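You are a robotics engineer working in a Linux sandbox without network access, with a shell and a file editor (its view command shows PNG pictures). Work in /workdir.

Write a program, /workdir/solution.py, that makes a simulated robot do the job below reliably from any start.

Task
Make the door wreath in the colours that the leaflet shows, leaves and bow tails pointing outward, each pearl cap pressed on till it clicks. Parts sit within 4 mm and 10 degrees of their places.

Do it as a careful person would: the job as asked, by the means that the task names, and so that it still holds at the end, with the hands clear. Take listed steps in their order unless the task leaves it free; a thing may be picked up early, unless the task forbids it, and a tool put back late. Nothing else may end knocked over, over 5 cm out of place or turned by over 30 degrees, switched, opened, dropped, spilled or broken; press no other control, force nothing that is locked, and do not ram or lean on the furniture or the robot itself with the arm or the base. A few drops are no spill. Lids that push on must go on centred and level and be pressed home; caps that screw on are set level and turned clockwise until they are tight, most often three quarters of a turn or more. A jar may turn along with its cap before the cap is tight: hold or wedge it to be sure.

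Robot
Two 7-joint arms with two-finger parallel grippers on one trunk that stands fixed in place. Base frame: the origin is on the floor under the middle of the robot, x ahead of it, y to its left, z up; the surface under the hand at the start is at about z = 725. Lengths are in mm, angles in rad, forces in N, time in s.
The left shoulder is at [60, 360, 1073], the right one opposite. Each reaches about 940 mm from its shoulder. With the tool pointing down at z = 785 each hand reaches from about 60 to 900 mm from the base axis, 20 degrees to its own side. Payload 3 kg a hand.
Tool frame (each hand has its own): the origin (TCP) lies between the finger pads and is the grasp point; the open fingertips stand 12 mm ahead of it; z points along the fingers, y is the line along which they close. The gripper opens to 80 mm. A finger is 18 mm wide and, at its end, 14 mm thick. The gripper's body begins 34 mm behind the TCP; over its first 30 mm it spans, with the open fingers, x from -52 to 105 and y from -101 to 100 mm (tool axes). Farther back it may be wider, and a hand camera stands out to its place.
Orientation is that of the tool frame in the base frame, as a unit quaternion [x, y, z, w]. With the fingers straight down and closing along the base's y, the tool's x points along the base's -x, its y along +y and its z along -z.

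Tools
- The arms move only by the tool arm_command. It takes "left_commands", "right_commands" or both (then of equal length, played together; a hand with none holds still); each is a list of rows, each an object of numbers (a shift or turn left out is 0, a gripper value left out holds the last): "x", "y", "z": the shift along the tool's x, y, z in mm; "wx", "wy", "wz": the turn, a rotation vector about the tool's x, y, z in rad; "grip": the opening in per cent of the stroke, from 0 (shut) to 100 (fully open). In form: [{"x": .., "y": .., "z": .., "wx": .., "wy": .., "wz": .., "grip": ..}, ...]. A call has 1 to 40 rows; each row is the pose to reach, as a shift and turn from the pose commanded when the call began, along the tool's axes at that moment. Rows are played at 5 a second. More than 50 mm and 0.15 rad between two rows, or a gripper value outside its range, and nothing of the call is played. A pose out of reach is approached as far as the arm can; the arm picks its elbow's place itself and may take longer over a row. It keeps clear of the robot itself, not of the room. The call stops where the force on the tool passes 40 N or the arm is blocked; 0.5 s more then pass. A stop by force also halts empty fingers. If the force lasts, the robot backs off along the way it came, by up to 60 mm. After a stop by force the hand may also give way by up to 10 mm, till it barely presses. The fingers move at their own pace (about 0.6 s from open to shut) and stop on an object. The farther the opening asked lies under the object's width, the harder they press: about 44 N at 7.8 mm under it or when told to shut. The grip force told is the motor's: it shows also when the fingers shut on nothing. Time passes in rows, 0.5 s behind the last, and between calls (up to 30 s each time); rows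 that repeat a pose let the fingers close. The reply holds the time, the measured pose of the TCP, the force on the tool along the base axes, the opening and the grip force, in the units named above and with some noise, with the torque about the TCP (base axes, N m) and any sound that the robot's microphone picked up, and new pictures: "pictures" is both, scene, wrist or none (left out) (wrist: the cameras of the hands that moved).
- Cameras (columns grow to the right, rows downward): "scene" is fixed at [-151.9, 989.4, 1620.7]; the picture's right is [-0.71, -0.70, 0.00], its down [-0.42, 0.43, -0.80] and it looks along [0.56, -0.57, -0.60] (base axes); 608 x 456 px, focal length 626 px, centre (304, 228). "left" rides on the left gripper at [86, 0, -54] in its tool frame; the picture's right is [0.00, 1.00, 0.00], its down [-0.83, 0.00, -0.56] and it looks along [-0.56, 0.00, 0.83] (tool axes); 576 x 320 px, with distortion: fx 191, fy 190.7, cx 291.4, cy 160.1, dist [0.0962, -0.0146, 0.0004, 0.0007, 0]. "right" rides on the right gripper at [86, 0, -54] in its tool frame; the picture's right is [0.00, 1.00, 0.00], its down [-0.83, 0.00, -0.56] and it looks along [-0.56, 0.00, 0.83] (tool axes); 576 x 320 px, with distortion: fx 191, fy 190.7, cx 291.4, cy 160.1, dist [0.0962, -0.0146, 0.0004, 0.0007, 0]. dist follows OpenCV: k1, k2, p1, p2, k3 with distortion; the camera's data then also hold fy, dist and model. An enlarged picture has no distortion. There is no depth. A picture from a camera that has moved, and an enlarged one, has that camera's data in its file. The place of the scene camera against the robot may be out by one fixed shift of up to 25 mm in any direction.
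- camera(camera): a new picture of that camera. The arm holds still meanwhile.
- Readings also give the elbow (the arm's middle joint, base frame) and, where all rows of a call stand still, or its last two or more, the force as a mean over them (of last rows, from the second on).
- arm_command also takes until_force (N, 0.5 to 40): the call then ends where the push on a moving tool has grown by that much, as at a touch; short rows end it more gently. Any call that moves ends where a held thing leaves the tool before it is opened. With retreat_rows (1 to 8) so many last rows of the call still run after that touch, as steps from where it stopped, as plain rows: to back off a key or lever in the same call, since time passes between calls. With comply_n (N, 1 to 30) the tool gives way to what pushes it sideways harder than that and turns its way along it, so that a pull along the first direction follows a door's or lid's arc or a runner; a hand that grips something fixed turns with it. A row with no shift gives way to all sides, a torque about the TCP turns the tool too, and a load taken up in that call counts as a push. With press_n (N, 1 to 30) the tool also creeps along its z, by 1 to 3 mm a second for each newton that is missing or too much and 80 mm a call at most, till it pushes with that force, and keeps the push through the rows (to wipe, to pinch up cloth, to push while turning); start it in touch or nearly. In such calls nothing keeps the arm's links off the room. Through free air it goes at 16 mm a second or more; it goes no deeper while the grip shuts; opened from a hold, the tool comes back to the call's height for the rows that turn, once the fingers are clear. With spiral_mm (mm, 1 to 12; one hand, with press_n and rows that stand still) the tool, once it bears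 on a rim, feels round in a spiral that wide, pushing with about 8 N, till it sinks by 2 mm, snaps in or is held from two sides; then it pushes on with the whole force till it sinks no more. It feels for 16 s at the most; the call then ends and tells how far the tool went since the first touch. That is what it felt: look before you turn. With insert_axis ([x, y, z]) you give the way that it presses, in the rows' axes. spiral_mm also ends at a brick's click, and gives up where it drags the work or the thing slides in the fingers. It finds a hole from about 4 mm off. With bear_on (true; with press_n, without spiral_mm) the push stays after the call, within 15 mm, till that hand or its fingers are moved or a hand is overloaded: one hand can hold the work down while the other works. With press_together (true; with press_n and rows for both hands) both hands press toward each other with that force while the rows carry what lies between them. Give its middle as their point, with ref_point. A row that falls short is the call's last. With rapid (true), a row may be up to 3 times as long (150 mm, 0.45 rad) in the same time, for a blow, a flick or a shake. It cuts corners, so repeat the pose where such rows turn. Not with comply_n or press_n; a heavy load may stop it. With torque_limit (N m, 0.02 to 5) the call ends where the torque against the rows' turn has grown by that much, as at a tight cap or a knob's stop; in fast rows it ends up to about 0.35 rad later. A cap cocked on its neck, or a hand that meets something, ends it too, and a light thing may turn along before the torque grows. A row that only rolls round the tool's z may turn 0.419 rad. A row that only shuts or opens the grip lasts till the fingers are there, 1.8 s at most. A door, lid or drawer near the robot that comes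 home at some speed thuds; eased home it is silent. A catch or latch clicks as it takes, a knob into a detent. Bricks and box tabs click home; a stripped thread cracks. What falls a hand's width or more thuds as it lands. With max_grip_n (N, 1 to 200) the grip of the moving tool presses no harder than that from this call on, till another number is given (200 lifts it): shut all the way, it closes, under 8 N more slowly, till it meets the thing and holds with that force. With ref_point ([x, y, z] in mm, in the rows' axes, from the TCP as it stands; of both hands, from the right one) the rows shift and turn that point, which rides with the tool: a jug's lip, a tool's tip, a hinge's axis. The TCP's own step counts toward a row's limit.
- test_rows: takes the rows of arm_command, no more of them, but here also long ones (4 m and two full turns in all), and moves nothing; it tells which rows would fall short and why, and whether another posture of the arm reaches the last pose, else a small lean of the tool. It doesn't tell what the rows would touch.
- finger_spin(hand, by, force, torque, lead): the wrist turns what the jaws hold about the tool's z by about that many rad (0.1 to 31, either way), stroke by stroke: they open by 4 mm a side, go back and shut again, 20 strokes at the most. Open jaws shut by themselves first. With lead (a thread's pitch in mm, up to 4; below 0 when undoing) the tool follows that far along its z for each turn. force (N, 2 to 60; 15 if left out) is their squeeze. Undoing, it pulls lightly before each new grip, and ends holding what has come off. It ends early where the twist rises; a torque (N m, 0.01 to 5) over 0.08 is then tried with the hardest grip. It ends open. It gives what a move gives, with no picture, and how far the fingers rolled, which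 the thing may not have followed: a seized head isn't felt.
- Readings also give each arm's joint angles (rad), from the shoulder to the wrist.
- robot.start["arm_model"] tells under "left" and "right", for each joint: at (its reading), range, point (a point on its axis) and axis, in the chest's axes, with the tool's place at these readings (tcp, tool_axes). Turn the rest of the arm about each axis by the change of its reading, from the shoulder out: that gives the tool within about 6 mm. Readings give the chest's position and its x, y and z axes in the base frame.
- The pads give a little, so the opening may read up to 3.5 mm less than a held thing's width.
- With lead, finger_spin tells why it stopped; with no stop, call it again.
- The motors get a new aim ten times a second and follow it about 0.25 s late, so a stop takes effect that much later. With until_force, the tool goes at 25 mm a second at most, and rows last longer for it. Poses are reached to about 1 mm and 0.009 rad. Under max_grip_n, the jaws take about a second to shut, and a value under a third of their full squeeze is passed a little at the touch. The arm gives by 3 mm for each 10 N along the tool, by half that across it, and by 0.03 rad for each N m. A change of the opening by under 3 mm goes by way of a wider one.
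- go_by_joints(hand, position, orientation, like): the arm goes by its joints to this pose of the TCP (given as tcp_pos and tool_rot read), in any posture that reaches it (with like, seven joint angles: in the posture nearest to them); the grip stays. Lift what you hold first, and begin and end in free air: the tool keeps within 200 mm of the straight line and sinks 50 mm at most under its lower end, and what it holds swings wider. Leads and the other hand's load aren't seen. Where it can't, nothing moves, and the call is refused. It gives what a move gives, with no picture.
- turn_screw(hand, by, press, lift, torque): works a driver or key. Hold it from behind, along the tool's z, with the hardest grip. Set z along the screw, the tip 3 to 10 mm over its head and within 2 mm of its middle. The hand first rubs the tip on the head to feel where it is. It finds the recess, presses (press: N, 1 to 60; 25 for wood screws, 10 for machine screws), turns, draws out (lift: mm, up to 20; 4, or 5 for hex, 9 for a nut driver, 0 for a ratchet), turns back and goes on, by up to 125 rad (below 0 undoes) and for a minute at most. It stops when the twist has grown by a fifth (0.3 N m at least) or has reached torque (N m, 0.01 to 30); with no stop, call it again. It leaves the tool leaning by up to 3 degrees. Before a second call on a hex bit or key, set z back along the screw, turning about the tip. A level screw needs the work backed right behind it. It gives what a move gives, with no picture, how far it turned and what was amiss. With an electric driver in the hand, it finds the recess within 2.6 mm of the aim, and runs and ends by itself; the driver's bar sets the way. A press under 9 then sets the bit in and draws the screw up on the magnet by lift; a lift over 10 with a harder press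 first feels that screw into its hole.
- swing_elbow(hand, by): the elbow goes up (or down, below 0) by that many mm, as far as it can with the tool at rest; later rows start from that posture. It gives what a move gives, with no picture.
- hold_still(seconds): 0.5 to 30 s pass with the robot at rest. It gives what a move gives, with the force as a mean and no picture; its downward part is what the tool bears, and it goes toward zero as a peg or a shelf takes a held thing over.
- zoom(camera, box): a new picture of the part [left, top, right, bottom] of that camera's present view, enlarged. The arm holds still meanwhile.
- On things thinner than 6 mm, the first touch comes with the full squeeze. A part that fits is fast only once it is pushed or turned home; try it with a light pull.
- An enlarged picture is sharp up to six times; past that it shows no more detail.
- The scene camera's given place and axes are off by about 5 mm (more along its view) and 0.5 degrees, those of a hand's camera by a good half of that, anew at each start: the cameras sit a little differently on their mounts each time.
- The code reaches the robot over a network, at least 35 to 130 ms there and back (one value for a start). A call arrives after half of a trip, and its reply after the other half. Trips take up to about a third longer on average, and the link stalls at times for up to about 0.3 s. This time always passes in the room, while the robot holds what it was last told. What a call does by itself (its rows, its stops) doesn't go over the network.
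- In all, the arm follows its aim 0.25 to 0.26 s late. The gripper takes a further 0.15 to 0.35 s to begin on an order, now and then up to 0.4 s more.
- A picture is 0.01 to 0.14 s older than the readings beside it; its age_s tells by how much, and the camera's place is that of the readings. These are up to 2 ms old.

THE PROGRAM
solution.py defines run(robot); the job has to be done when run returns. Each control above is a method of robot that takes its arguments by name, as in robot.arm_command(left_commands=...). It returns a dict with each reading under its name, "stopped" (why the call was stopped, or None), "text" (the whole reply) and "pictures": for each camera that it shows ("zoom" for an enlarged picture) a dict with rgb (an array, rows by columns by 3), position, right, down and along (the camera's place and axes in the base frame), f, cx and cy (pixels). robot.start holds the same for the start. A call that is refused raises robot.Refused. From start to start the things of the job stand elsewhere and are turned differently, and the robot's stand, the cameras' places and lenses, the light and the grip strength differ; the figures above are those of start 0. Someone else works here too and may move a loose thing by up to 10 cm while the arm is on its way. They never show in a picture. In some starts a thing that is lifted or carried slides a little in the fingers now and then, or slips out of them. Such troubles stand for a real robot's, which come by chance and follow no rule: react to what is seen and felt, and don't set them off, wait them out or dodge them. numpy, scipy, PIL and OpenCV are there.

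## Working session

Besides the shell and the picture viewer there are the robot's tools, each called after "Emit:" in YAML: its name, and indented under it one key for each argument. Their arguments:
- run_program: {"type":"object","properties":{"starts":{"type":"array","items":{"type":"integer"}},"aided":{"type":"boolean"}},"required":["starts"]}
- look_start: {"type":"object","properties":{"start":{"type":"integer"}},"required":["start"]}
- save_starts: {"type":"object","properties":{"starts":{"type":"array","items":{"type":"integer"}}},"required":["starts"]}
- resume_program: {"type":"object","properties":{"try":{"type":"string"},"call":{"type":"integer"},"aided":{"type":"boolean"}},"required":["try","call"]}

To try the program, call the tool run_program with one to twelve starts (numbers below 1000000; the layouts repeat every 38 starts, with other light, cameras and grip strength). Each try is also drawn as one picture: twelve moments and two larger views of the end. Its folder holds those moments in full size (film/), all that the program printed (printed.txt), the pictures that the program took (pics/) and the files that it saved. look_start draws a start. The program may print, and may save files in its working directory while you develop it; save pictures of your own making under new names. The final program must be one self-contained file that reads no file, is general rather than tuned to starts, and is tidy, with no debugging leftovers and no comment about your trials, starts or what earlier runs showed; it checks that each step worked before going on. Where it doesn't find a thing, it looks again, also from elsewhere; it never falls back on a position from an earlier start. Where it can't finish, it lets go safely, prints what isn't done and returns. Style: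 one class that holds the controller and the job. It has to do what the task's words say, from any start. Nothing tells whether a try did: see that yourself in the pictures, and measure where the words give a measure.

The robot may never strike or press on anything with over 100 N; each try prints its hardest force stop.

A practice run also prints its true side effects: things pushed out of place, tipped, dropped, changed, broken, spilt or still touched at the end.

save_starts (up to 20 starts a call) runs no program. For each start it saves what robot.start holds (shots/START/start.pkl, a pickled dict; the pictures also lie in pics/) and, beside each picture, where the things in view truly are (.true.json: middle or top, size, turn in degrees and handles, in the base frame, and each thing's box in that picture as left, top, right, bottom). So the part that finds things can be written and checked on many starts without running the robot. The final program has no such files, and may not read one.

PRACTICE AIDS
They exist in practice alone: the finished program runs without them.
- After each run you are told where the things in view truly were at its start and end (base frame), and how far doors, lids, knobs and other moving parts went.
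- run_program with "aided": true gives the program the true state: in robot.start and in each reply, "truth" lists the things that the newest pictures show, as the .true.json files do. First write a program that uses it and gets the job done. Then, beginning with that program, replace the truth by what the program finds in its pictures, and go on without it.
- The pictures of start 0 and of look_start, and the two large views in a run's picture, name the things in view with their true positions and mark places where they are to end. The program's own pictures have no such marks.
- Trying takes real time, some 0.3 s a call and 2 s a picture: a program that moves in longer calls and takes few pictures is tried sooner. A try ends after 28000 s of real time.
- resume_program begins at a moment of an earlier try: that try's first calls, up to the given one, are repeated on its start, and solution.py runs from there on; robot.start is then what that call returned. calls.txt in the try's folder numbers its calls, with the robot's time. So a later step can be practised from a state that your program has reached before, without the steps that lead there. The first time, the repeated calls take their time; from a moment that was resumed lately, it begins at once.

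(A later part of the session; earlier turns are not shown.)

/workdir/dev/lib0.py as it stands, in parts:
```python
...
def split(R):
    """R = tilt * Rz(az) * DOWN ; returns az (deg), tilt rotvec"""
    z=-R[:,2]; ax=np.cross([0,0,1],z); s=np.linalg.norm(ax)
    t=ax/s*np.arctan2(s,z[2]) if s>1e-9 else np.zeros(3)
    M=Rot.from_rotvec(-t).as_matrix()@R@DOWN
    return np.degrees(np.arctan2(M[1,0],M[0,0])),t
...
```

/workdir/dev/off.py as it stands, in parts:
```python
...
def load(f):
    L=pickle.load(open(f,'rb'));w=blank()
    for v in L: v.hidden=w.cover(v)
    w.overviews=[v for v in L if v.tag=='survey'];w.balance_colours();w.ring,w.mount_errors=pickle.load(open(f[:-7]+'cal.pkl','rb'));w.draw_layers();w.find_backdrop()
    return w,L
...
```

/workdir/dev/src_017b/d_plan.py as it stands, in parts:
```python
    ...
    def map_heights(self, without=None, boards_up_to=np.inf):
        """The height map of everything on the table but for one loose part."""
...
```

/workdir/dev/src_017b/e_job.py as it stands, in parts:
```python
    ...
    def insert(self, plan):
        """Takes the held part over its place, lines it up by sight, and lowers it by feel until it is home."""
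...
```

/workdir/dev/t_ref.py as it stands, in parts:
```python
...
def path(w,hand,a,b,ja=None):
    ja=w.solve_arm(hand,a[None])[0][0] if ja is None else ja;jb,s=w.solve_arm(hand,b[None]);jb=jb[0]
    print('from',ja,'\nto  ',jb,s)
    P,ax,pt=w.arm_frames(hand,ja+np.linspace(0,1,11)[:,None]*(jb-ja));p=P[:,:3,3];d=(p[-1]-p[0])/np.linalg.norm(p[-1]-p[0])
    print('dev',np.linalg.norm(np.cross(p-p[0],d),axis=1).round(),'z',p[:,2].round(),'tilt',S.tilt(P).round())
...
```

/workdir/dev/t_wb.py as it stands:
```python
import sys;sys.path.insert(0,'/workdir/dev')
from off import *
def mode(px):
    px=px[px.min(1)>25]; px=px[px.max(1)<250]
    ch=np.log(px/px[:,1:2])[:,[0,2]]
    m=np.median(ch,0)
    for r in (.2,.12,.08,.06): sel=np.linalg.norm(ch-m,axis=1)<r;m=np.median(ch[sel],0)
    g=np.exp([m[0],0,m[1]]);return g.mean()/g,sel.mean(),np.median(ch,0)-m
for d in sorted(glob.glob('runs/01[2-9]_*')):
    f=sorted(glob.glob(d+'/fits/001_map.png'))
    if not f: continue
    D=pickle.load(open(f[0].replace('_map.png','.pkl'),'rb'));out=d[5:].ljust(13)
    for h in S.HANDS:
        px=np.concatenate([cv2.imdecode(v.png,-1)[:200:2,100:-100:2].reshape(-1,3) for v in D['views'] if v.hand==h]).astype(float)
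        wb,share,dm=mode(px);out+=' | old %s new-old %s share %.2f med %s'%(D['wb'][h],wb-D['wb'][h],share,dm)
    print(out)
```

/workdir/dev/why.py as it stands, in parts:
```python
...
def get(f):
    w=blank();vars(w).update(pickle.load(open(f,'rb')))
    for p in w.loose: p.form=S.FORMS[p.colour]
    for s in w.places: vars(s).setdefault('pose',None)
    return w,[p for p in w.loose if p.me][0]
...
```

```bash
cd /workdir; sed -i "s#/fits/001_map.png#/fits/*_map.png#" dev/t_wb.py; python dev/t_wb.py | sed -e 's/  */ /g' -e 's/new-old//g' -e 's/old//g' -e 's/share//g' -e 's/med [^]]*]//g' | tail -n +9
```

```text
014_start42 |  [1.04 0.99 0.98]  [ 0.01 -0. -0. ]  0.60  |  [1.01 0.99 1. ]  [-0. 0. 0.]  0.66 
014_start44 |  [1.07 0.99 0.95]  [-0. 0.01 -0.01]  0.60  |  [1.03 1. 0.98]  [ 0.01 -0.01 -0.01]  0.65 
014_start46 |  [1.04 0.98 0.98]  [ 0. -0. -0.]  0.60  |  [1. 0.98 1.02]  [ 0. 0. -0.01]  0.66 
014_start48 |  [1.08 0.98 0.95]  [ 0. 0.01 -0.01]  0.62  |  [1.08 0.99 0.95]  [ 0.01 0. -0.01]  0.68 
014_start51 |  [1.03 0.99 0.98]  [ 0.01 -0. -0. ]  0.59  |  [1.06 0.99 0.95]  [ 0.01 -0. -0. ]  0.68 
014_start52 |  [1.04 1. 0.96]  [-0. 0. 0.]  0.63  |  [1.04 1. 0.96]  [ 0. 0. -0.]  0.67 
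014_start58 |  [1.05 0.99 0.97]  [-0. 0. 0.]  0.58  |  [1.03 0.96 1.01]  [ 0.01 0. -0.01]  0.64 
014_start60 |  [1.08 1. 0.93]  [-0. -0. 0.]  0.55  |  [1.06 0.99 0.95]  [ 0. -0. 0.]  0.66 
014_start61 |  [1.06 1.01 0.94]  [-0. 0. 0.]  0.60  |  [1.07 1.01 0.93]  [ 0.01 -0. -0.01]  0.67 
014_start63 |  [1.12 0.98 0.92]  [-0. 0. -0.]  0.58  |  [1.07 0.99 0.95]  [-0. 0. -0.]  0.66 
014_start68 |  [1.04 0.97 0.99]  [ 0. -0. -0.]  0.61  |  [1.03 0.96 1.01]  [-0. 0.01 -0. ]  0.62 
014_start75 |  [1.04 1. 0.97]  [ 0.01 -0. -0. ]  0.61  |  [1.03 1. 0.97]  [-0.01 0. 0. ]  0.66 
015_start12 |  [1.02 0.99 0.99]  [-0. 0. 0.]  0.60  |  [1.02 0.99 0.99]  [-0.01 0. 0.01]  0.64 
015_start15 |  [1.06 1. 0.95]  [ 0. 0. -0.]  0.58  |  [1.09 1. 0.93]  [-0. -0. 0.]  0.63 
015_start16 |  [1.07 0.99 0.94]  [-0. 0. -0.]  0.61  |  [1.07 0.98 0.95]  [-0. 0. 0.]  0.65 
015_start17 |  [1. 0.99 1.02]  [-0. 0. 0.]  0.61  |  [1.02 0.99 0.99]  [ 0.01 0. -0.01]  0.61 
015_start18 |  [1. 0.98 1.02]  [ 0. -0. -0.]  0.62  |  [1.03 0.99 0.99]  [-0.01 -0. 0.01]  0.62 
015_start2 |  [1. 1.01 1. ]  [ 0.01 -0. -0. ]  0.60  |  [1.05 1.01 0.95]  [ 0.01 -0. -0.01]  0.65 
015_start21 |  [1.07 0.99 0.95]  [ 0. -0. -0.]  0.62  |  [1.03 0.99 0.98]  [-0. 0. 0.]  0.67 
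015_start24 |  [1.06 1. 0.95]  [-0. -0. 0.]  0.59  |  [1.05 1. 0.95]  [ 0.01 -0. -0.01]  0.63 
015_start26 |  [1.02 0.99 0.98]  [ 0. -0. -0.]  0.59  |  [1.05 0.98 0.98]  [-0.01 0. 0. ]  0.65 
015_start28 |  [1. 0.99 1. ]  [-0. -0. 0.]  0.60  |  [1.03 0.99 0.98]  [-0.01 -0. 0.01]  0.67 
015_start29 |  [1.09 0.99 0.93]  [ 0. -0. -0.]  0.58  |  [1.04 1. 0.97]  [ 0.01 -0. -0.01]  0.68 
015_start31 |  [1.06 0.99 0.96]  [ 0. -0. 0.]  0.59  |  [1.05 0.98 0.97]  [-0. 0. 0.]  0.66 
017_start113 |  [1.04 1. 0.96]  [ 0. -0. -0.]  0.63  |  [1.12 0.98 0.92]  [-0. 0. -0.]  0.68 
017_start36 |  [1.06 1.01 0.94]  [ 0. 0. -0.]  0.61  |  [1.02 0.99 0.99]  [ 0.01 0.01 -0.02]  0.66 
017_start38 |  [1.11 0.98 0.93]  [ 0. 0. -0.]  0.57  |  [1.06 1. 0.95]  [ 0. -0. 0.]  0.66 
017_start45 |  [1.07 1.01 0.93]  [-0.23 0.01 0.29]  0.60  |  [1.04 0.98 0.99]  [-0. 0. -0.]  0.62 
017_start50 |  [1.03 1.01 0.96]  [ 0.01 -0. -0. ]  0.60  |  [1.05 1. 0.95]  [ 0. -0.01 0. ]  0.64 
017_start59 |  [1.03 1. 0.98]  [ 0. -0. -0.]  0.63  |  [1.1 0.99 0.93]  [ 0.01 -0. -0. ]  0.63 
017_start80 |  [1.03 0.98 0.99]  [ 0. 0. -0.]  0.60  |  [1.04 0.99 0.97]  [ 0. 0. -0.]  0.66 
017_start84 |  [1. 0.98 1.01]  [-0.01 0. 0. ]  0.61  |  [1.06 0.97 0.97]  [-0.01 0. 0. ]  0.66 
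017_start86 |  [0.97 0.99 1.04]  [ 0.01 -0. -0. ]  0.62  |  [1.01 0.98 1.01]  [-0. -0.01 0.01]  0.63 
017_start89 |  [1.07 1. 0.94]  [ 0. -0. -0.]  0.59  |  [1.09 0.99 0.94]  [ 0.01 0. -0.01]  0.67 
017_start96 |  [1.06 0.99 0.95]  [ 0. 0. -0.]  0.58  |  [1.04 0.99 0.97]  [-0. 0. -0.]  0.62 
017_start98 |  [0.96 0.99 1.05]  [ 0. -0. 0.]  0.57  |  [1.07 0.97 0.97]  [-0.01 0. 0. ]  0.67 
```

Emit:
save_starts:
  starts: [200,201,202,203,204,205,206,207,208,209,210,211,212,213,214,215,216,217,218,219]

```text
shots/200: start.pkl, pics/000_scene.true.json, pics/000_right.true.json, pics/000_left.true.json
shots/201: start.pkl, pics/000_scene.true.json, pics/000_right.true.json, pics/000_left.true.json
shots/202: start.pkl, pics/000_scene.true.json, pics/000_right.true.json, pics/000_left.true.json
shots/203: start.pkl, pics/000_scene.true.json, pics/000_right.true.json, pics/000_left.true.json
shots/204: start.pkl, pics/000_scene.true.json, pics/000_right.true.json, pics/000_left.true.json
shots/205: start.pkl, pics/000_scene.true.json, pics/000_right.true.json, pics/000_left.true.json
shots/206: start.pkl, pics/000_scene.true.json, pics/000_right.true.json, pics/000_left.true.json
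shots/207: start.pkl, pics/000_scene.true.json, pics/000_right.true.json, pics/000_left.true.json
shots/208: start.pkl, pics/000_scene.true.json, pics/000_right.true.json, pics/000_left.true.json
shots/209: start.pkl, pics/000_scene.true.json, pics/000_right.true.json, pics/000_left.true.json
shots/210: start.pkl, pics/000_scene.true.json, pics/000_right.true.json, pics/000_left.true.json
shots/211: start.pkl, pics/000_scene.true.json, pics/000_right.true.json, pics/000_left.true.json
shots/212: start.pkl, pics/000_scene.true.json, pics/000_right.true.json, pics/000_left.true.json
shots/213: start.pkl, pics/000_scene.true.json, pics/000_right.true.json, pics/000_left.true.json
shots/214: start.pkl, pics/000_scene.true.json, pics/000_right.true.json, pics/000_left.true.json
shots/215: start.pkl, pics/000_scene.true.json, pics/000_right.true.json, pics/000_left.true.json
shots/216: start.pkl, pics/000_scene.true.json, pics/000_right.true.json, pics/000_left.true.json
shots/217: start.pkl, pics/000_scene.true.json, pics/000_right.true.json, pics/000_left.true.json
shots/218: start.pkl, pics/000_scene.true.json, pics/000_right.true.json, pics/000_left.true.json
shots/219: start.pkl, pics/000_scene.true.json, pics/000_right.true.json, pics/000_left.true.json
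```

```bash
cd /workdir; df -h . | tail -1; du -sh runs shots pics; ls shots | wc -l
```

```text
/dev/vda        252G   11G   71G  13% /
8.9G	runs
163M	shots
4.0K	pics
60
```

Emit:
save_starts:
  starts: [220,221,222,223,224,225,226,227,228,229,230,231,232,233,234,235,236,237,238,239]

```text
shots/220: start.pkl, pics/000_scene.true.json, pics/000_right.true.json, pics/000_left.true.json
shots/221: start.pkl, pics/000_scene.true.json, pics/000_right.true.json, pics/000_left.true.json
shots/222: start.pkl, pics/000_scene.true.json, pics/000_right.true.json, pics/000_left.true.json
shots/223: start.pkl, pics/000_scene.true.json, pics/000_right.true.json, pics/000_left.true.json
shots/224: start.pkl, pics/000_scene.true.json, pics/000_right.true.json, pics/000_left.true.json
shots/225: start.pkl, pics/000_scene.true.json, pics/000_right.true.json, pics/000_left.true.json
shots/226: start.pkl, pics/000_scene.true.json, pics/000_right.true.json, pics/000_left.true.json
shots/227: start.pkl, pics/000_scene.true.json, pics/000_right.true.json, pics/000_left.true.json
shots/228: start.pkl, pics/000_scene.true.json, pics/000_right.true.json, pics/000_left.true.json
shots/229: start.pkl, pics/000_scene.true.json, pics/000_right.true.json, pics/000_left.true.json
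shots/230: start.pkl, pics/000_scene.true.json, pics/000_right.true.json, pics/000_left.true.json
shots/231: start.pkl, pics/000_scene.true.json, pics/000_right.true.json, pics/000_left.true.json
shots/232: start.pkl, pics/000_scene.true.json, pics/000_right.true.json, pics/000_left.true.json
shots/233: start.pkl, pics/000_scene.true.json, pics/000_right.true.json, pics/000_left.true.json
shots/234: start.pkl, pics/000_scene.true.json, pics/000_right.true.json, pics/000_left.true.json
shots/235: start.pkl, pics/000_scene.true.json, pics/000_right.true.json, pics/000_left.true.json
shots/236: start.pkl, pics/000_scene.true.json, pics/000_right.true.json, pics/000_left.true.json
shots/237: start.pkl, pics/000_scene.true.json, pics/000_right.true.json, pics/000_left.true.json
shots/238: start.pkl, pics/000_scene.true.json, pics/000_right.true.json, pics/000_left.true.json
shots/239: start.pkl, pics/000_scene.true.json, pics/000_right.true.json, pics/000_left.true.json
```

Emit:
save_starts:
  starts: [240,241,242,243,244,245,246,247,248,249,250,251,252,253,254,255,256,257,258,45]

```text
shots/240: start.pkl, pics/000_scene.true.json, pics/000_right.true.json, pics/000_left.true.json
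shots/241: start.pkl, pics/000_scene.true.json, pics/000_right.true.json, pics/000_left.true.json
shots/242: start.pkl, pics/000_scene.true.json, pics/000_right.true.json, pics/000_left.true.json
shots/243: start.pkl, pics/000_scene.true.json, pics/000_right.true.json, pics/000_left.true.json
shots/244: start.pkl, pics/000_scene.true.json, pics/000_right.true.json, pics/000_left.true.json
shots/245: start.pkl, pics/000_scene.true.json, pics/000_right.true.json, pics/000_left.true.json
shots/246: start.pkl, pics/000_scene.true.json, pics/000_right.true.json, pics/000_left.true.json
shots/247: start.pkl, pics/000_scene.true.json, pics/000_right.true.json, pics/000_left.true.json
shots/248: start.pkl, pics/000_scene.true.json, pics/000_right.true.json, pics/000_left.true.json
shots/249: start.pkl, pics/000_scene.true.json, pics/000_right.true.json, pics/000_left.true.json
shots/250: start.pkl, pics/000_scene.true.json, pics/000_right.true.json, pics/000_left.true.json
shots/251: start.pkl, pics/000_scene.true.json, pics/000_right.true.json, pics/000_left.true.json
shots/252: start.pkl, pics/000_scene.true.json, pics/000_right.true.json, pics/000_left.true.json
shots/253: start.pkl, pics/000_scene.true.json, pics/000_right.true.json, pics/000_left.true.json
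shots/254: start.pkl, pics/000_scene.true.json, pics/000_right.true.json, pics/000_left.true.json
shots/255: start.pkl, pics/000_scene.true.json, pics/000_right.true.json, pics/000_left.true.json
shots/256: start.pkl, pics/000_scene.true.json, pics/000_right.true.json, pics/000_left.true.json
shots/257: start.pkl, pics/000_scene.true.json, pics/000_right.true.json, pics/000_left.true.json
shots/258: start.pkl, pics/000_scene.true.json, pics/000_right.true.json, pics/000_left.true.json
shots/45: start.pkl, pics/000_scene.true.json, pics/000_right.true.json, pics/000_left.true.json
```

```bash
cd /workdir; cat > dev/t_cam.py <<'E'
import pickle,glob,numpy as np,cv2
rows=[];ims={}
for d in glob.glob('shots/*'):
    s=pickle.load(open(d+'/start.pkl','rb'));n=int(d[6:])
    for h in('left','right'):
        im=np.asarray(s['pictures'][h]['rgb'])[...,:3];ims[n,h]=im
        f=im[285:318,230:350].reshape(-1,3).astype(float);g=np.median(f,0)
        gray=im.astype(np.float32).mean(2);noise=np.median(np.abs(gray-cv2.medianBlur(gray,5)))
        gr=np.hypot(*np.gradient(cv2.GaussianBlur(gray,(0,0),.5)));gr2=np.hypot(*np.gradient(cv2.GaussianBlur(gray,(0,0),2.5)))
        rows.append((n,h,np.log(g[0]/g[2]),np.log(g[1]**2/g[0]/g[2])/2,np.median(gray[:200,100:-100]),noise,np.percentile(gr[200:,150:430],99)/np.percentile(gr2[200:,150:430],99),(im.max(2)>253).mean()))
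names='r/b g bright noise sharp clip'.split();pick=[]
for i,k in enumerate(names):
    r=sorted(rows,key=lambda r:r[2+i]);print(k,'low',[(a[0],a[1][0],round(float(a[2+i]),2)) for a in r[:5]],'med %.2f'%r[len(r)//2][2+i],'high',[(a[0],a[1][0],round(float(a[2+i]),2)) for a in r[-5:]])
    pick+={'r/b':[r[0],r[-1],r[-2]],'g':[r[0],r[-1]],'bright':[r[0],r[1],r[-1],r[-2]],'noise':[r[-1]],'sharp':[r[0]],'clip':[r[-1]]}[k]
out=[]
for a in pick:
    im=cv2.resize(ims[a[0],a[1]],(432,240),interpolation=cv2.INTER_AREA);cv2.putText(im,'%d %s'%a[:2],(4,16),0,.6,(255,255,0),2);out.append(im)
cv2.imwrite('dev/m1.png',np.vstack([np.hstack(out[i:i+3]) for i in range(0,12,3)])[:,:,::-1])
E
python dev/t_cam.py
```

```text
r/b low [(238, 'r', -0.2), (39, 'r', -0.12), (227, 'r', -0.12), (250, 'r', -0.12), (22, 'r', -0.11)] med 0.03 high [(235, 'l', 0.19), (245, 'r', 0.19), (234, 'l', 0.21), (249, 'l', 0.25), (45, 'l', 0.5)]
g low [(227, 'l', -0.01), (252, 'l', -0.0), (216, 'r', 0.0), (36, 'l', 0.0), (13, 'r', 0.0)] med 0.03 high [(235, 'l', 0.06), (14, 'r', 0.07), (14, 'l', 0.07), (225, 'r', 0.08), (238, 'r', 0.08)]
bright low [(23, 'r', 55.0), (204, 'r', 59.0), (37, 'r', 61.33), (9, 'r', 62.33), (28, 'l', 63.33)] med 85.00 high [(21, 'r', 115.33), (247, 'l', 116.0), (36, 'r', 121.0), (21, 'l', 125.33), (242, 'l', 126.67)]
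noise low [(227, 'r', 0.33), (255, 'r', 0.33), (225, 'r', 0.33), (235, 'l', 0.33), (24, 'r', 0.33)] med 0.67 high [(241, 'r', 0.67), (34, 'r', 0.67), (215, 'l', 0.67), (224, 'l', 0.67), (34, 'l', 0.67)]
sharp low [(235, 'l', 1.79), (2, 'r', 1.86), (28, 'r', 1.86), (226, 'l', 1.89), (34, 'r', 1.9)] med 2.47 high [(23, 'l', 3.32), (7, 'l', 3.33), (36, 'l', 3.36), (35, 'l', 3.38), (258, 'l', 3.41)]
clip low [(219, 'r', 0.0), (3, 'l', 0.0), (256, 'l', 0.0), (251, 'l', 0.0), (245, 'l', 0.0)] med 0.00 high [(212, 'r', 0.08), (238, 'r', 0.1), (242, 'r', 0.12), (7, 'r', 0.13), (36, 'r', 0.15)]
```

View /workdir/dev/m1.png

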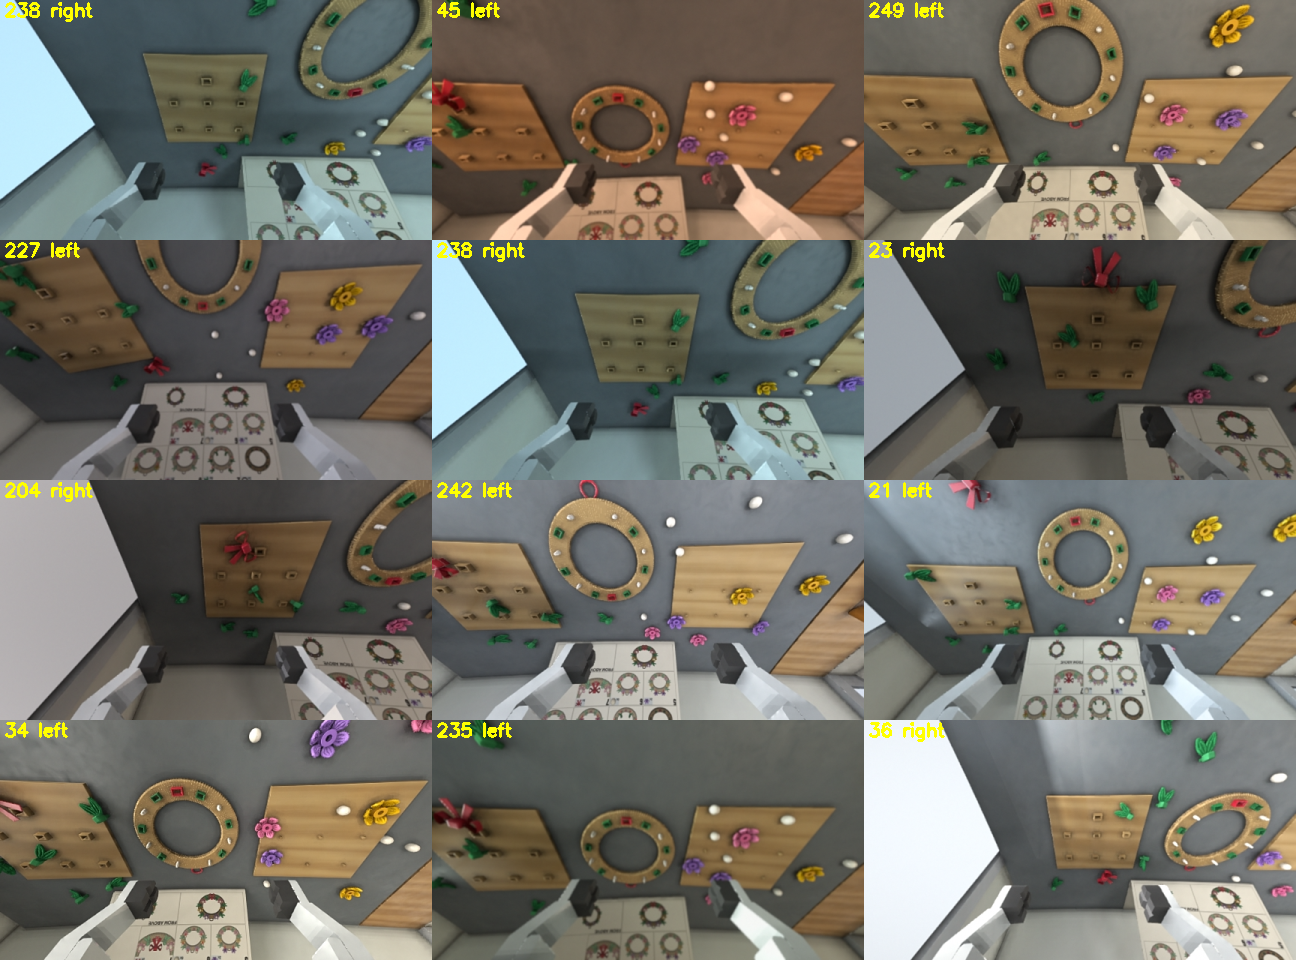

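```bash
cd /workdir; cat dev/ed.py; cat dev/build.py; cat dev/t_rel.py
```

```text
def sub(p,*pairs):
    p='/workdir/dev/src/'+p+'.py';s=open(p).read()
    for a,b in zip(pairs[::2],pairs[1::2]):
        assert a in s,a
        s=s.replace(a,b)
    open(p,'w').write(s)
def between(p,a,b,new):
    p='/workdir/dev/src/'+p+'.py';s=open(p).read();i=s.index(a);j=s.index(b,i) if b else len(s)
    open(p,'w').write(s[:i]+new+s[j:])
import sys
def source(): return ''.join(open(f'/workdir/dev/src/{n}.py').read()+('\n' if n[0] in 'bcd' else '') for n in('a_head','a_init','b_motion','c_vision','d_plan','e_job'))
if __name__=='__main__':
    s=source()
    if len(sys.argv)>1: s+=open('/workdir/dev/trace.py').read()
    open('/workdir/solution.py','w').write(s);compile(s,'s','exec');print(len(s.splitlines()),'lines')
import sys;sys.path.insert(0,'dev')
from why import *
import tracemalloc
def desc(p,r):
    if r is None: return 'NONE'
    u=r.target[2,:3];return "%s %s c%.1f w%.0f tilt %.0f/%.0f up(%.0f,%.0f) z%.2f grasp %s closing %s"%(r.hand,r.place.step if r.place else 'R',r.cost,r.width,S.tilt(p.pose@r.grasp),S.tilt(r.target@r.grasp),*np.degrees(np.arcsin(u[:2])),u[2],r.grasp[:3,3].round(1),r.grasp[:3,1].round(2))
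if __name__=='__main__':
  for a in sys.argv[1:]:
    r,ks=a.split(':')
    for k in ks.split(','):
        w,p=get('runs/%s/fits/%03d_plan.pkl'%(r.replace('/','_start'),int(k)));p.moves=0;w.setbacks=[];t=time.time()
        print(r,k,p.point.round(),'t%.0f'%np.degrees(np.arccos(p.pose[2,2])),desc(p,w.plan(p,w.free_places(p.colour))),'%.1fs'%(time.time()-t))
```

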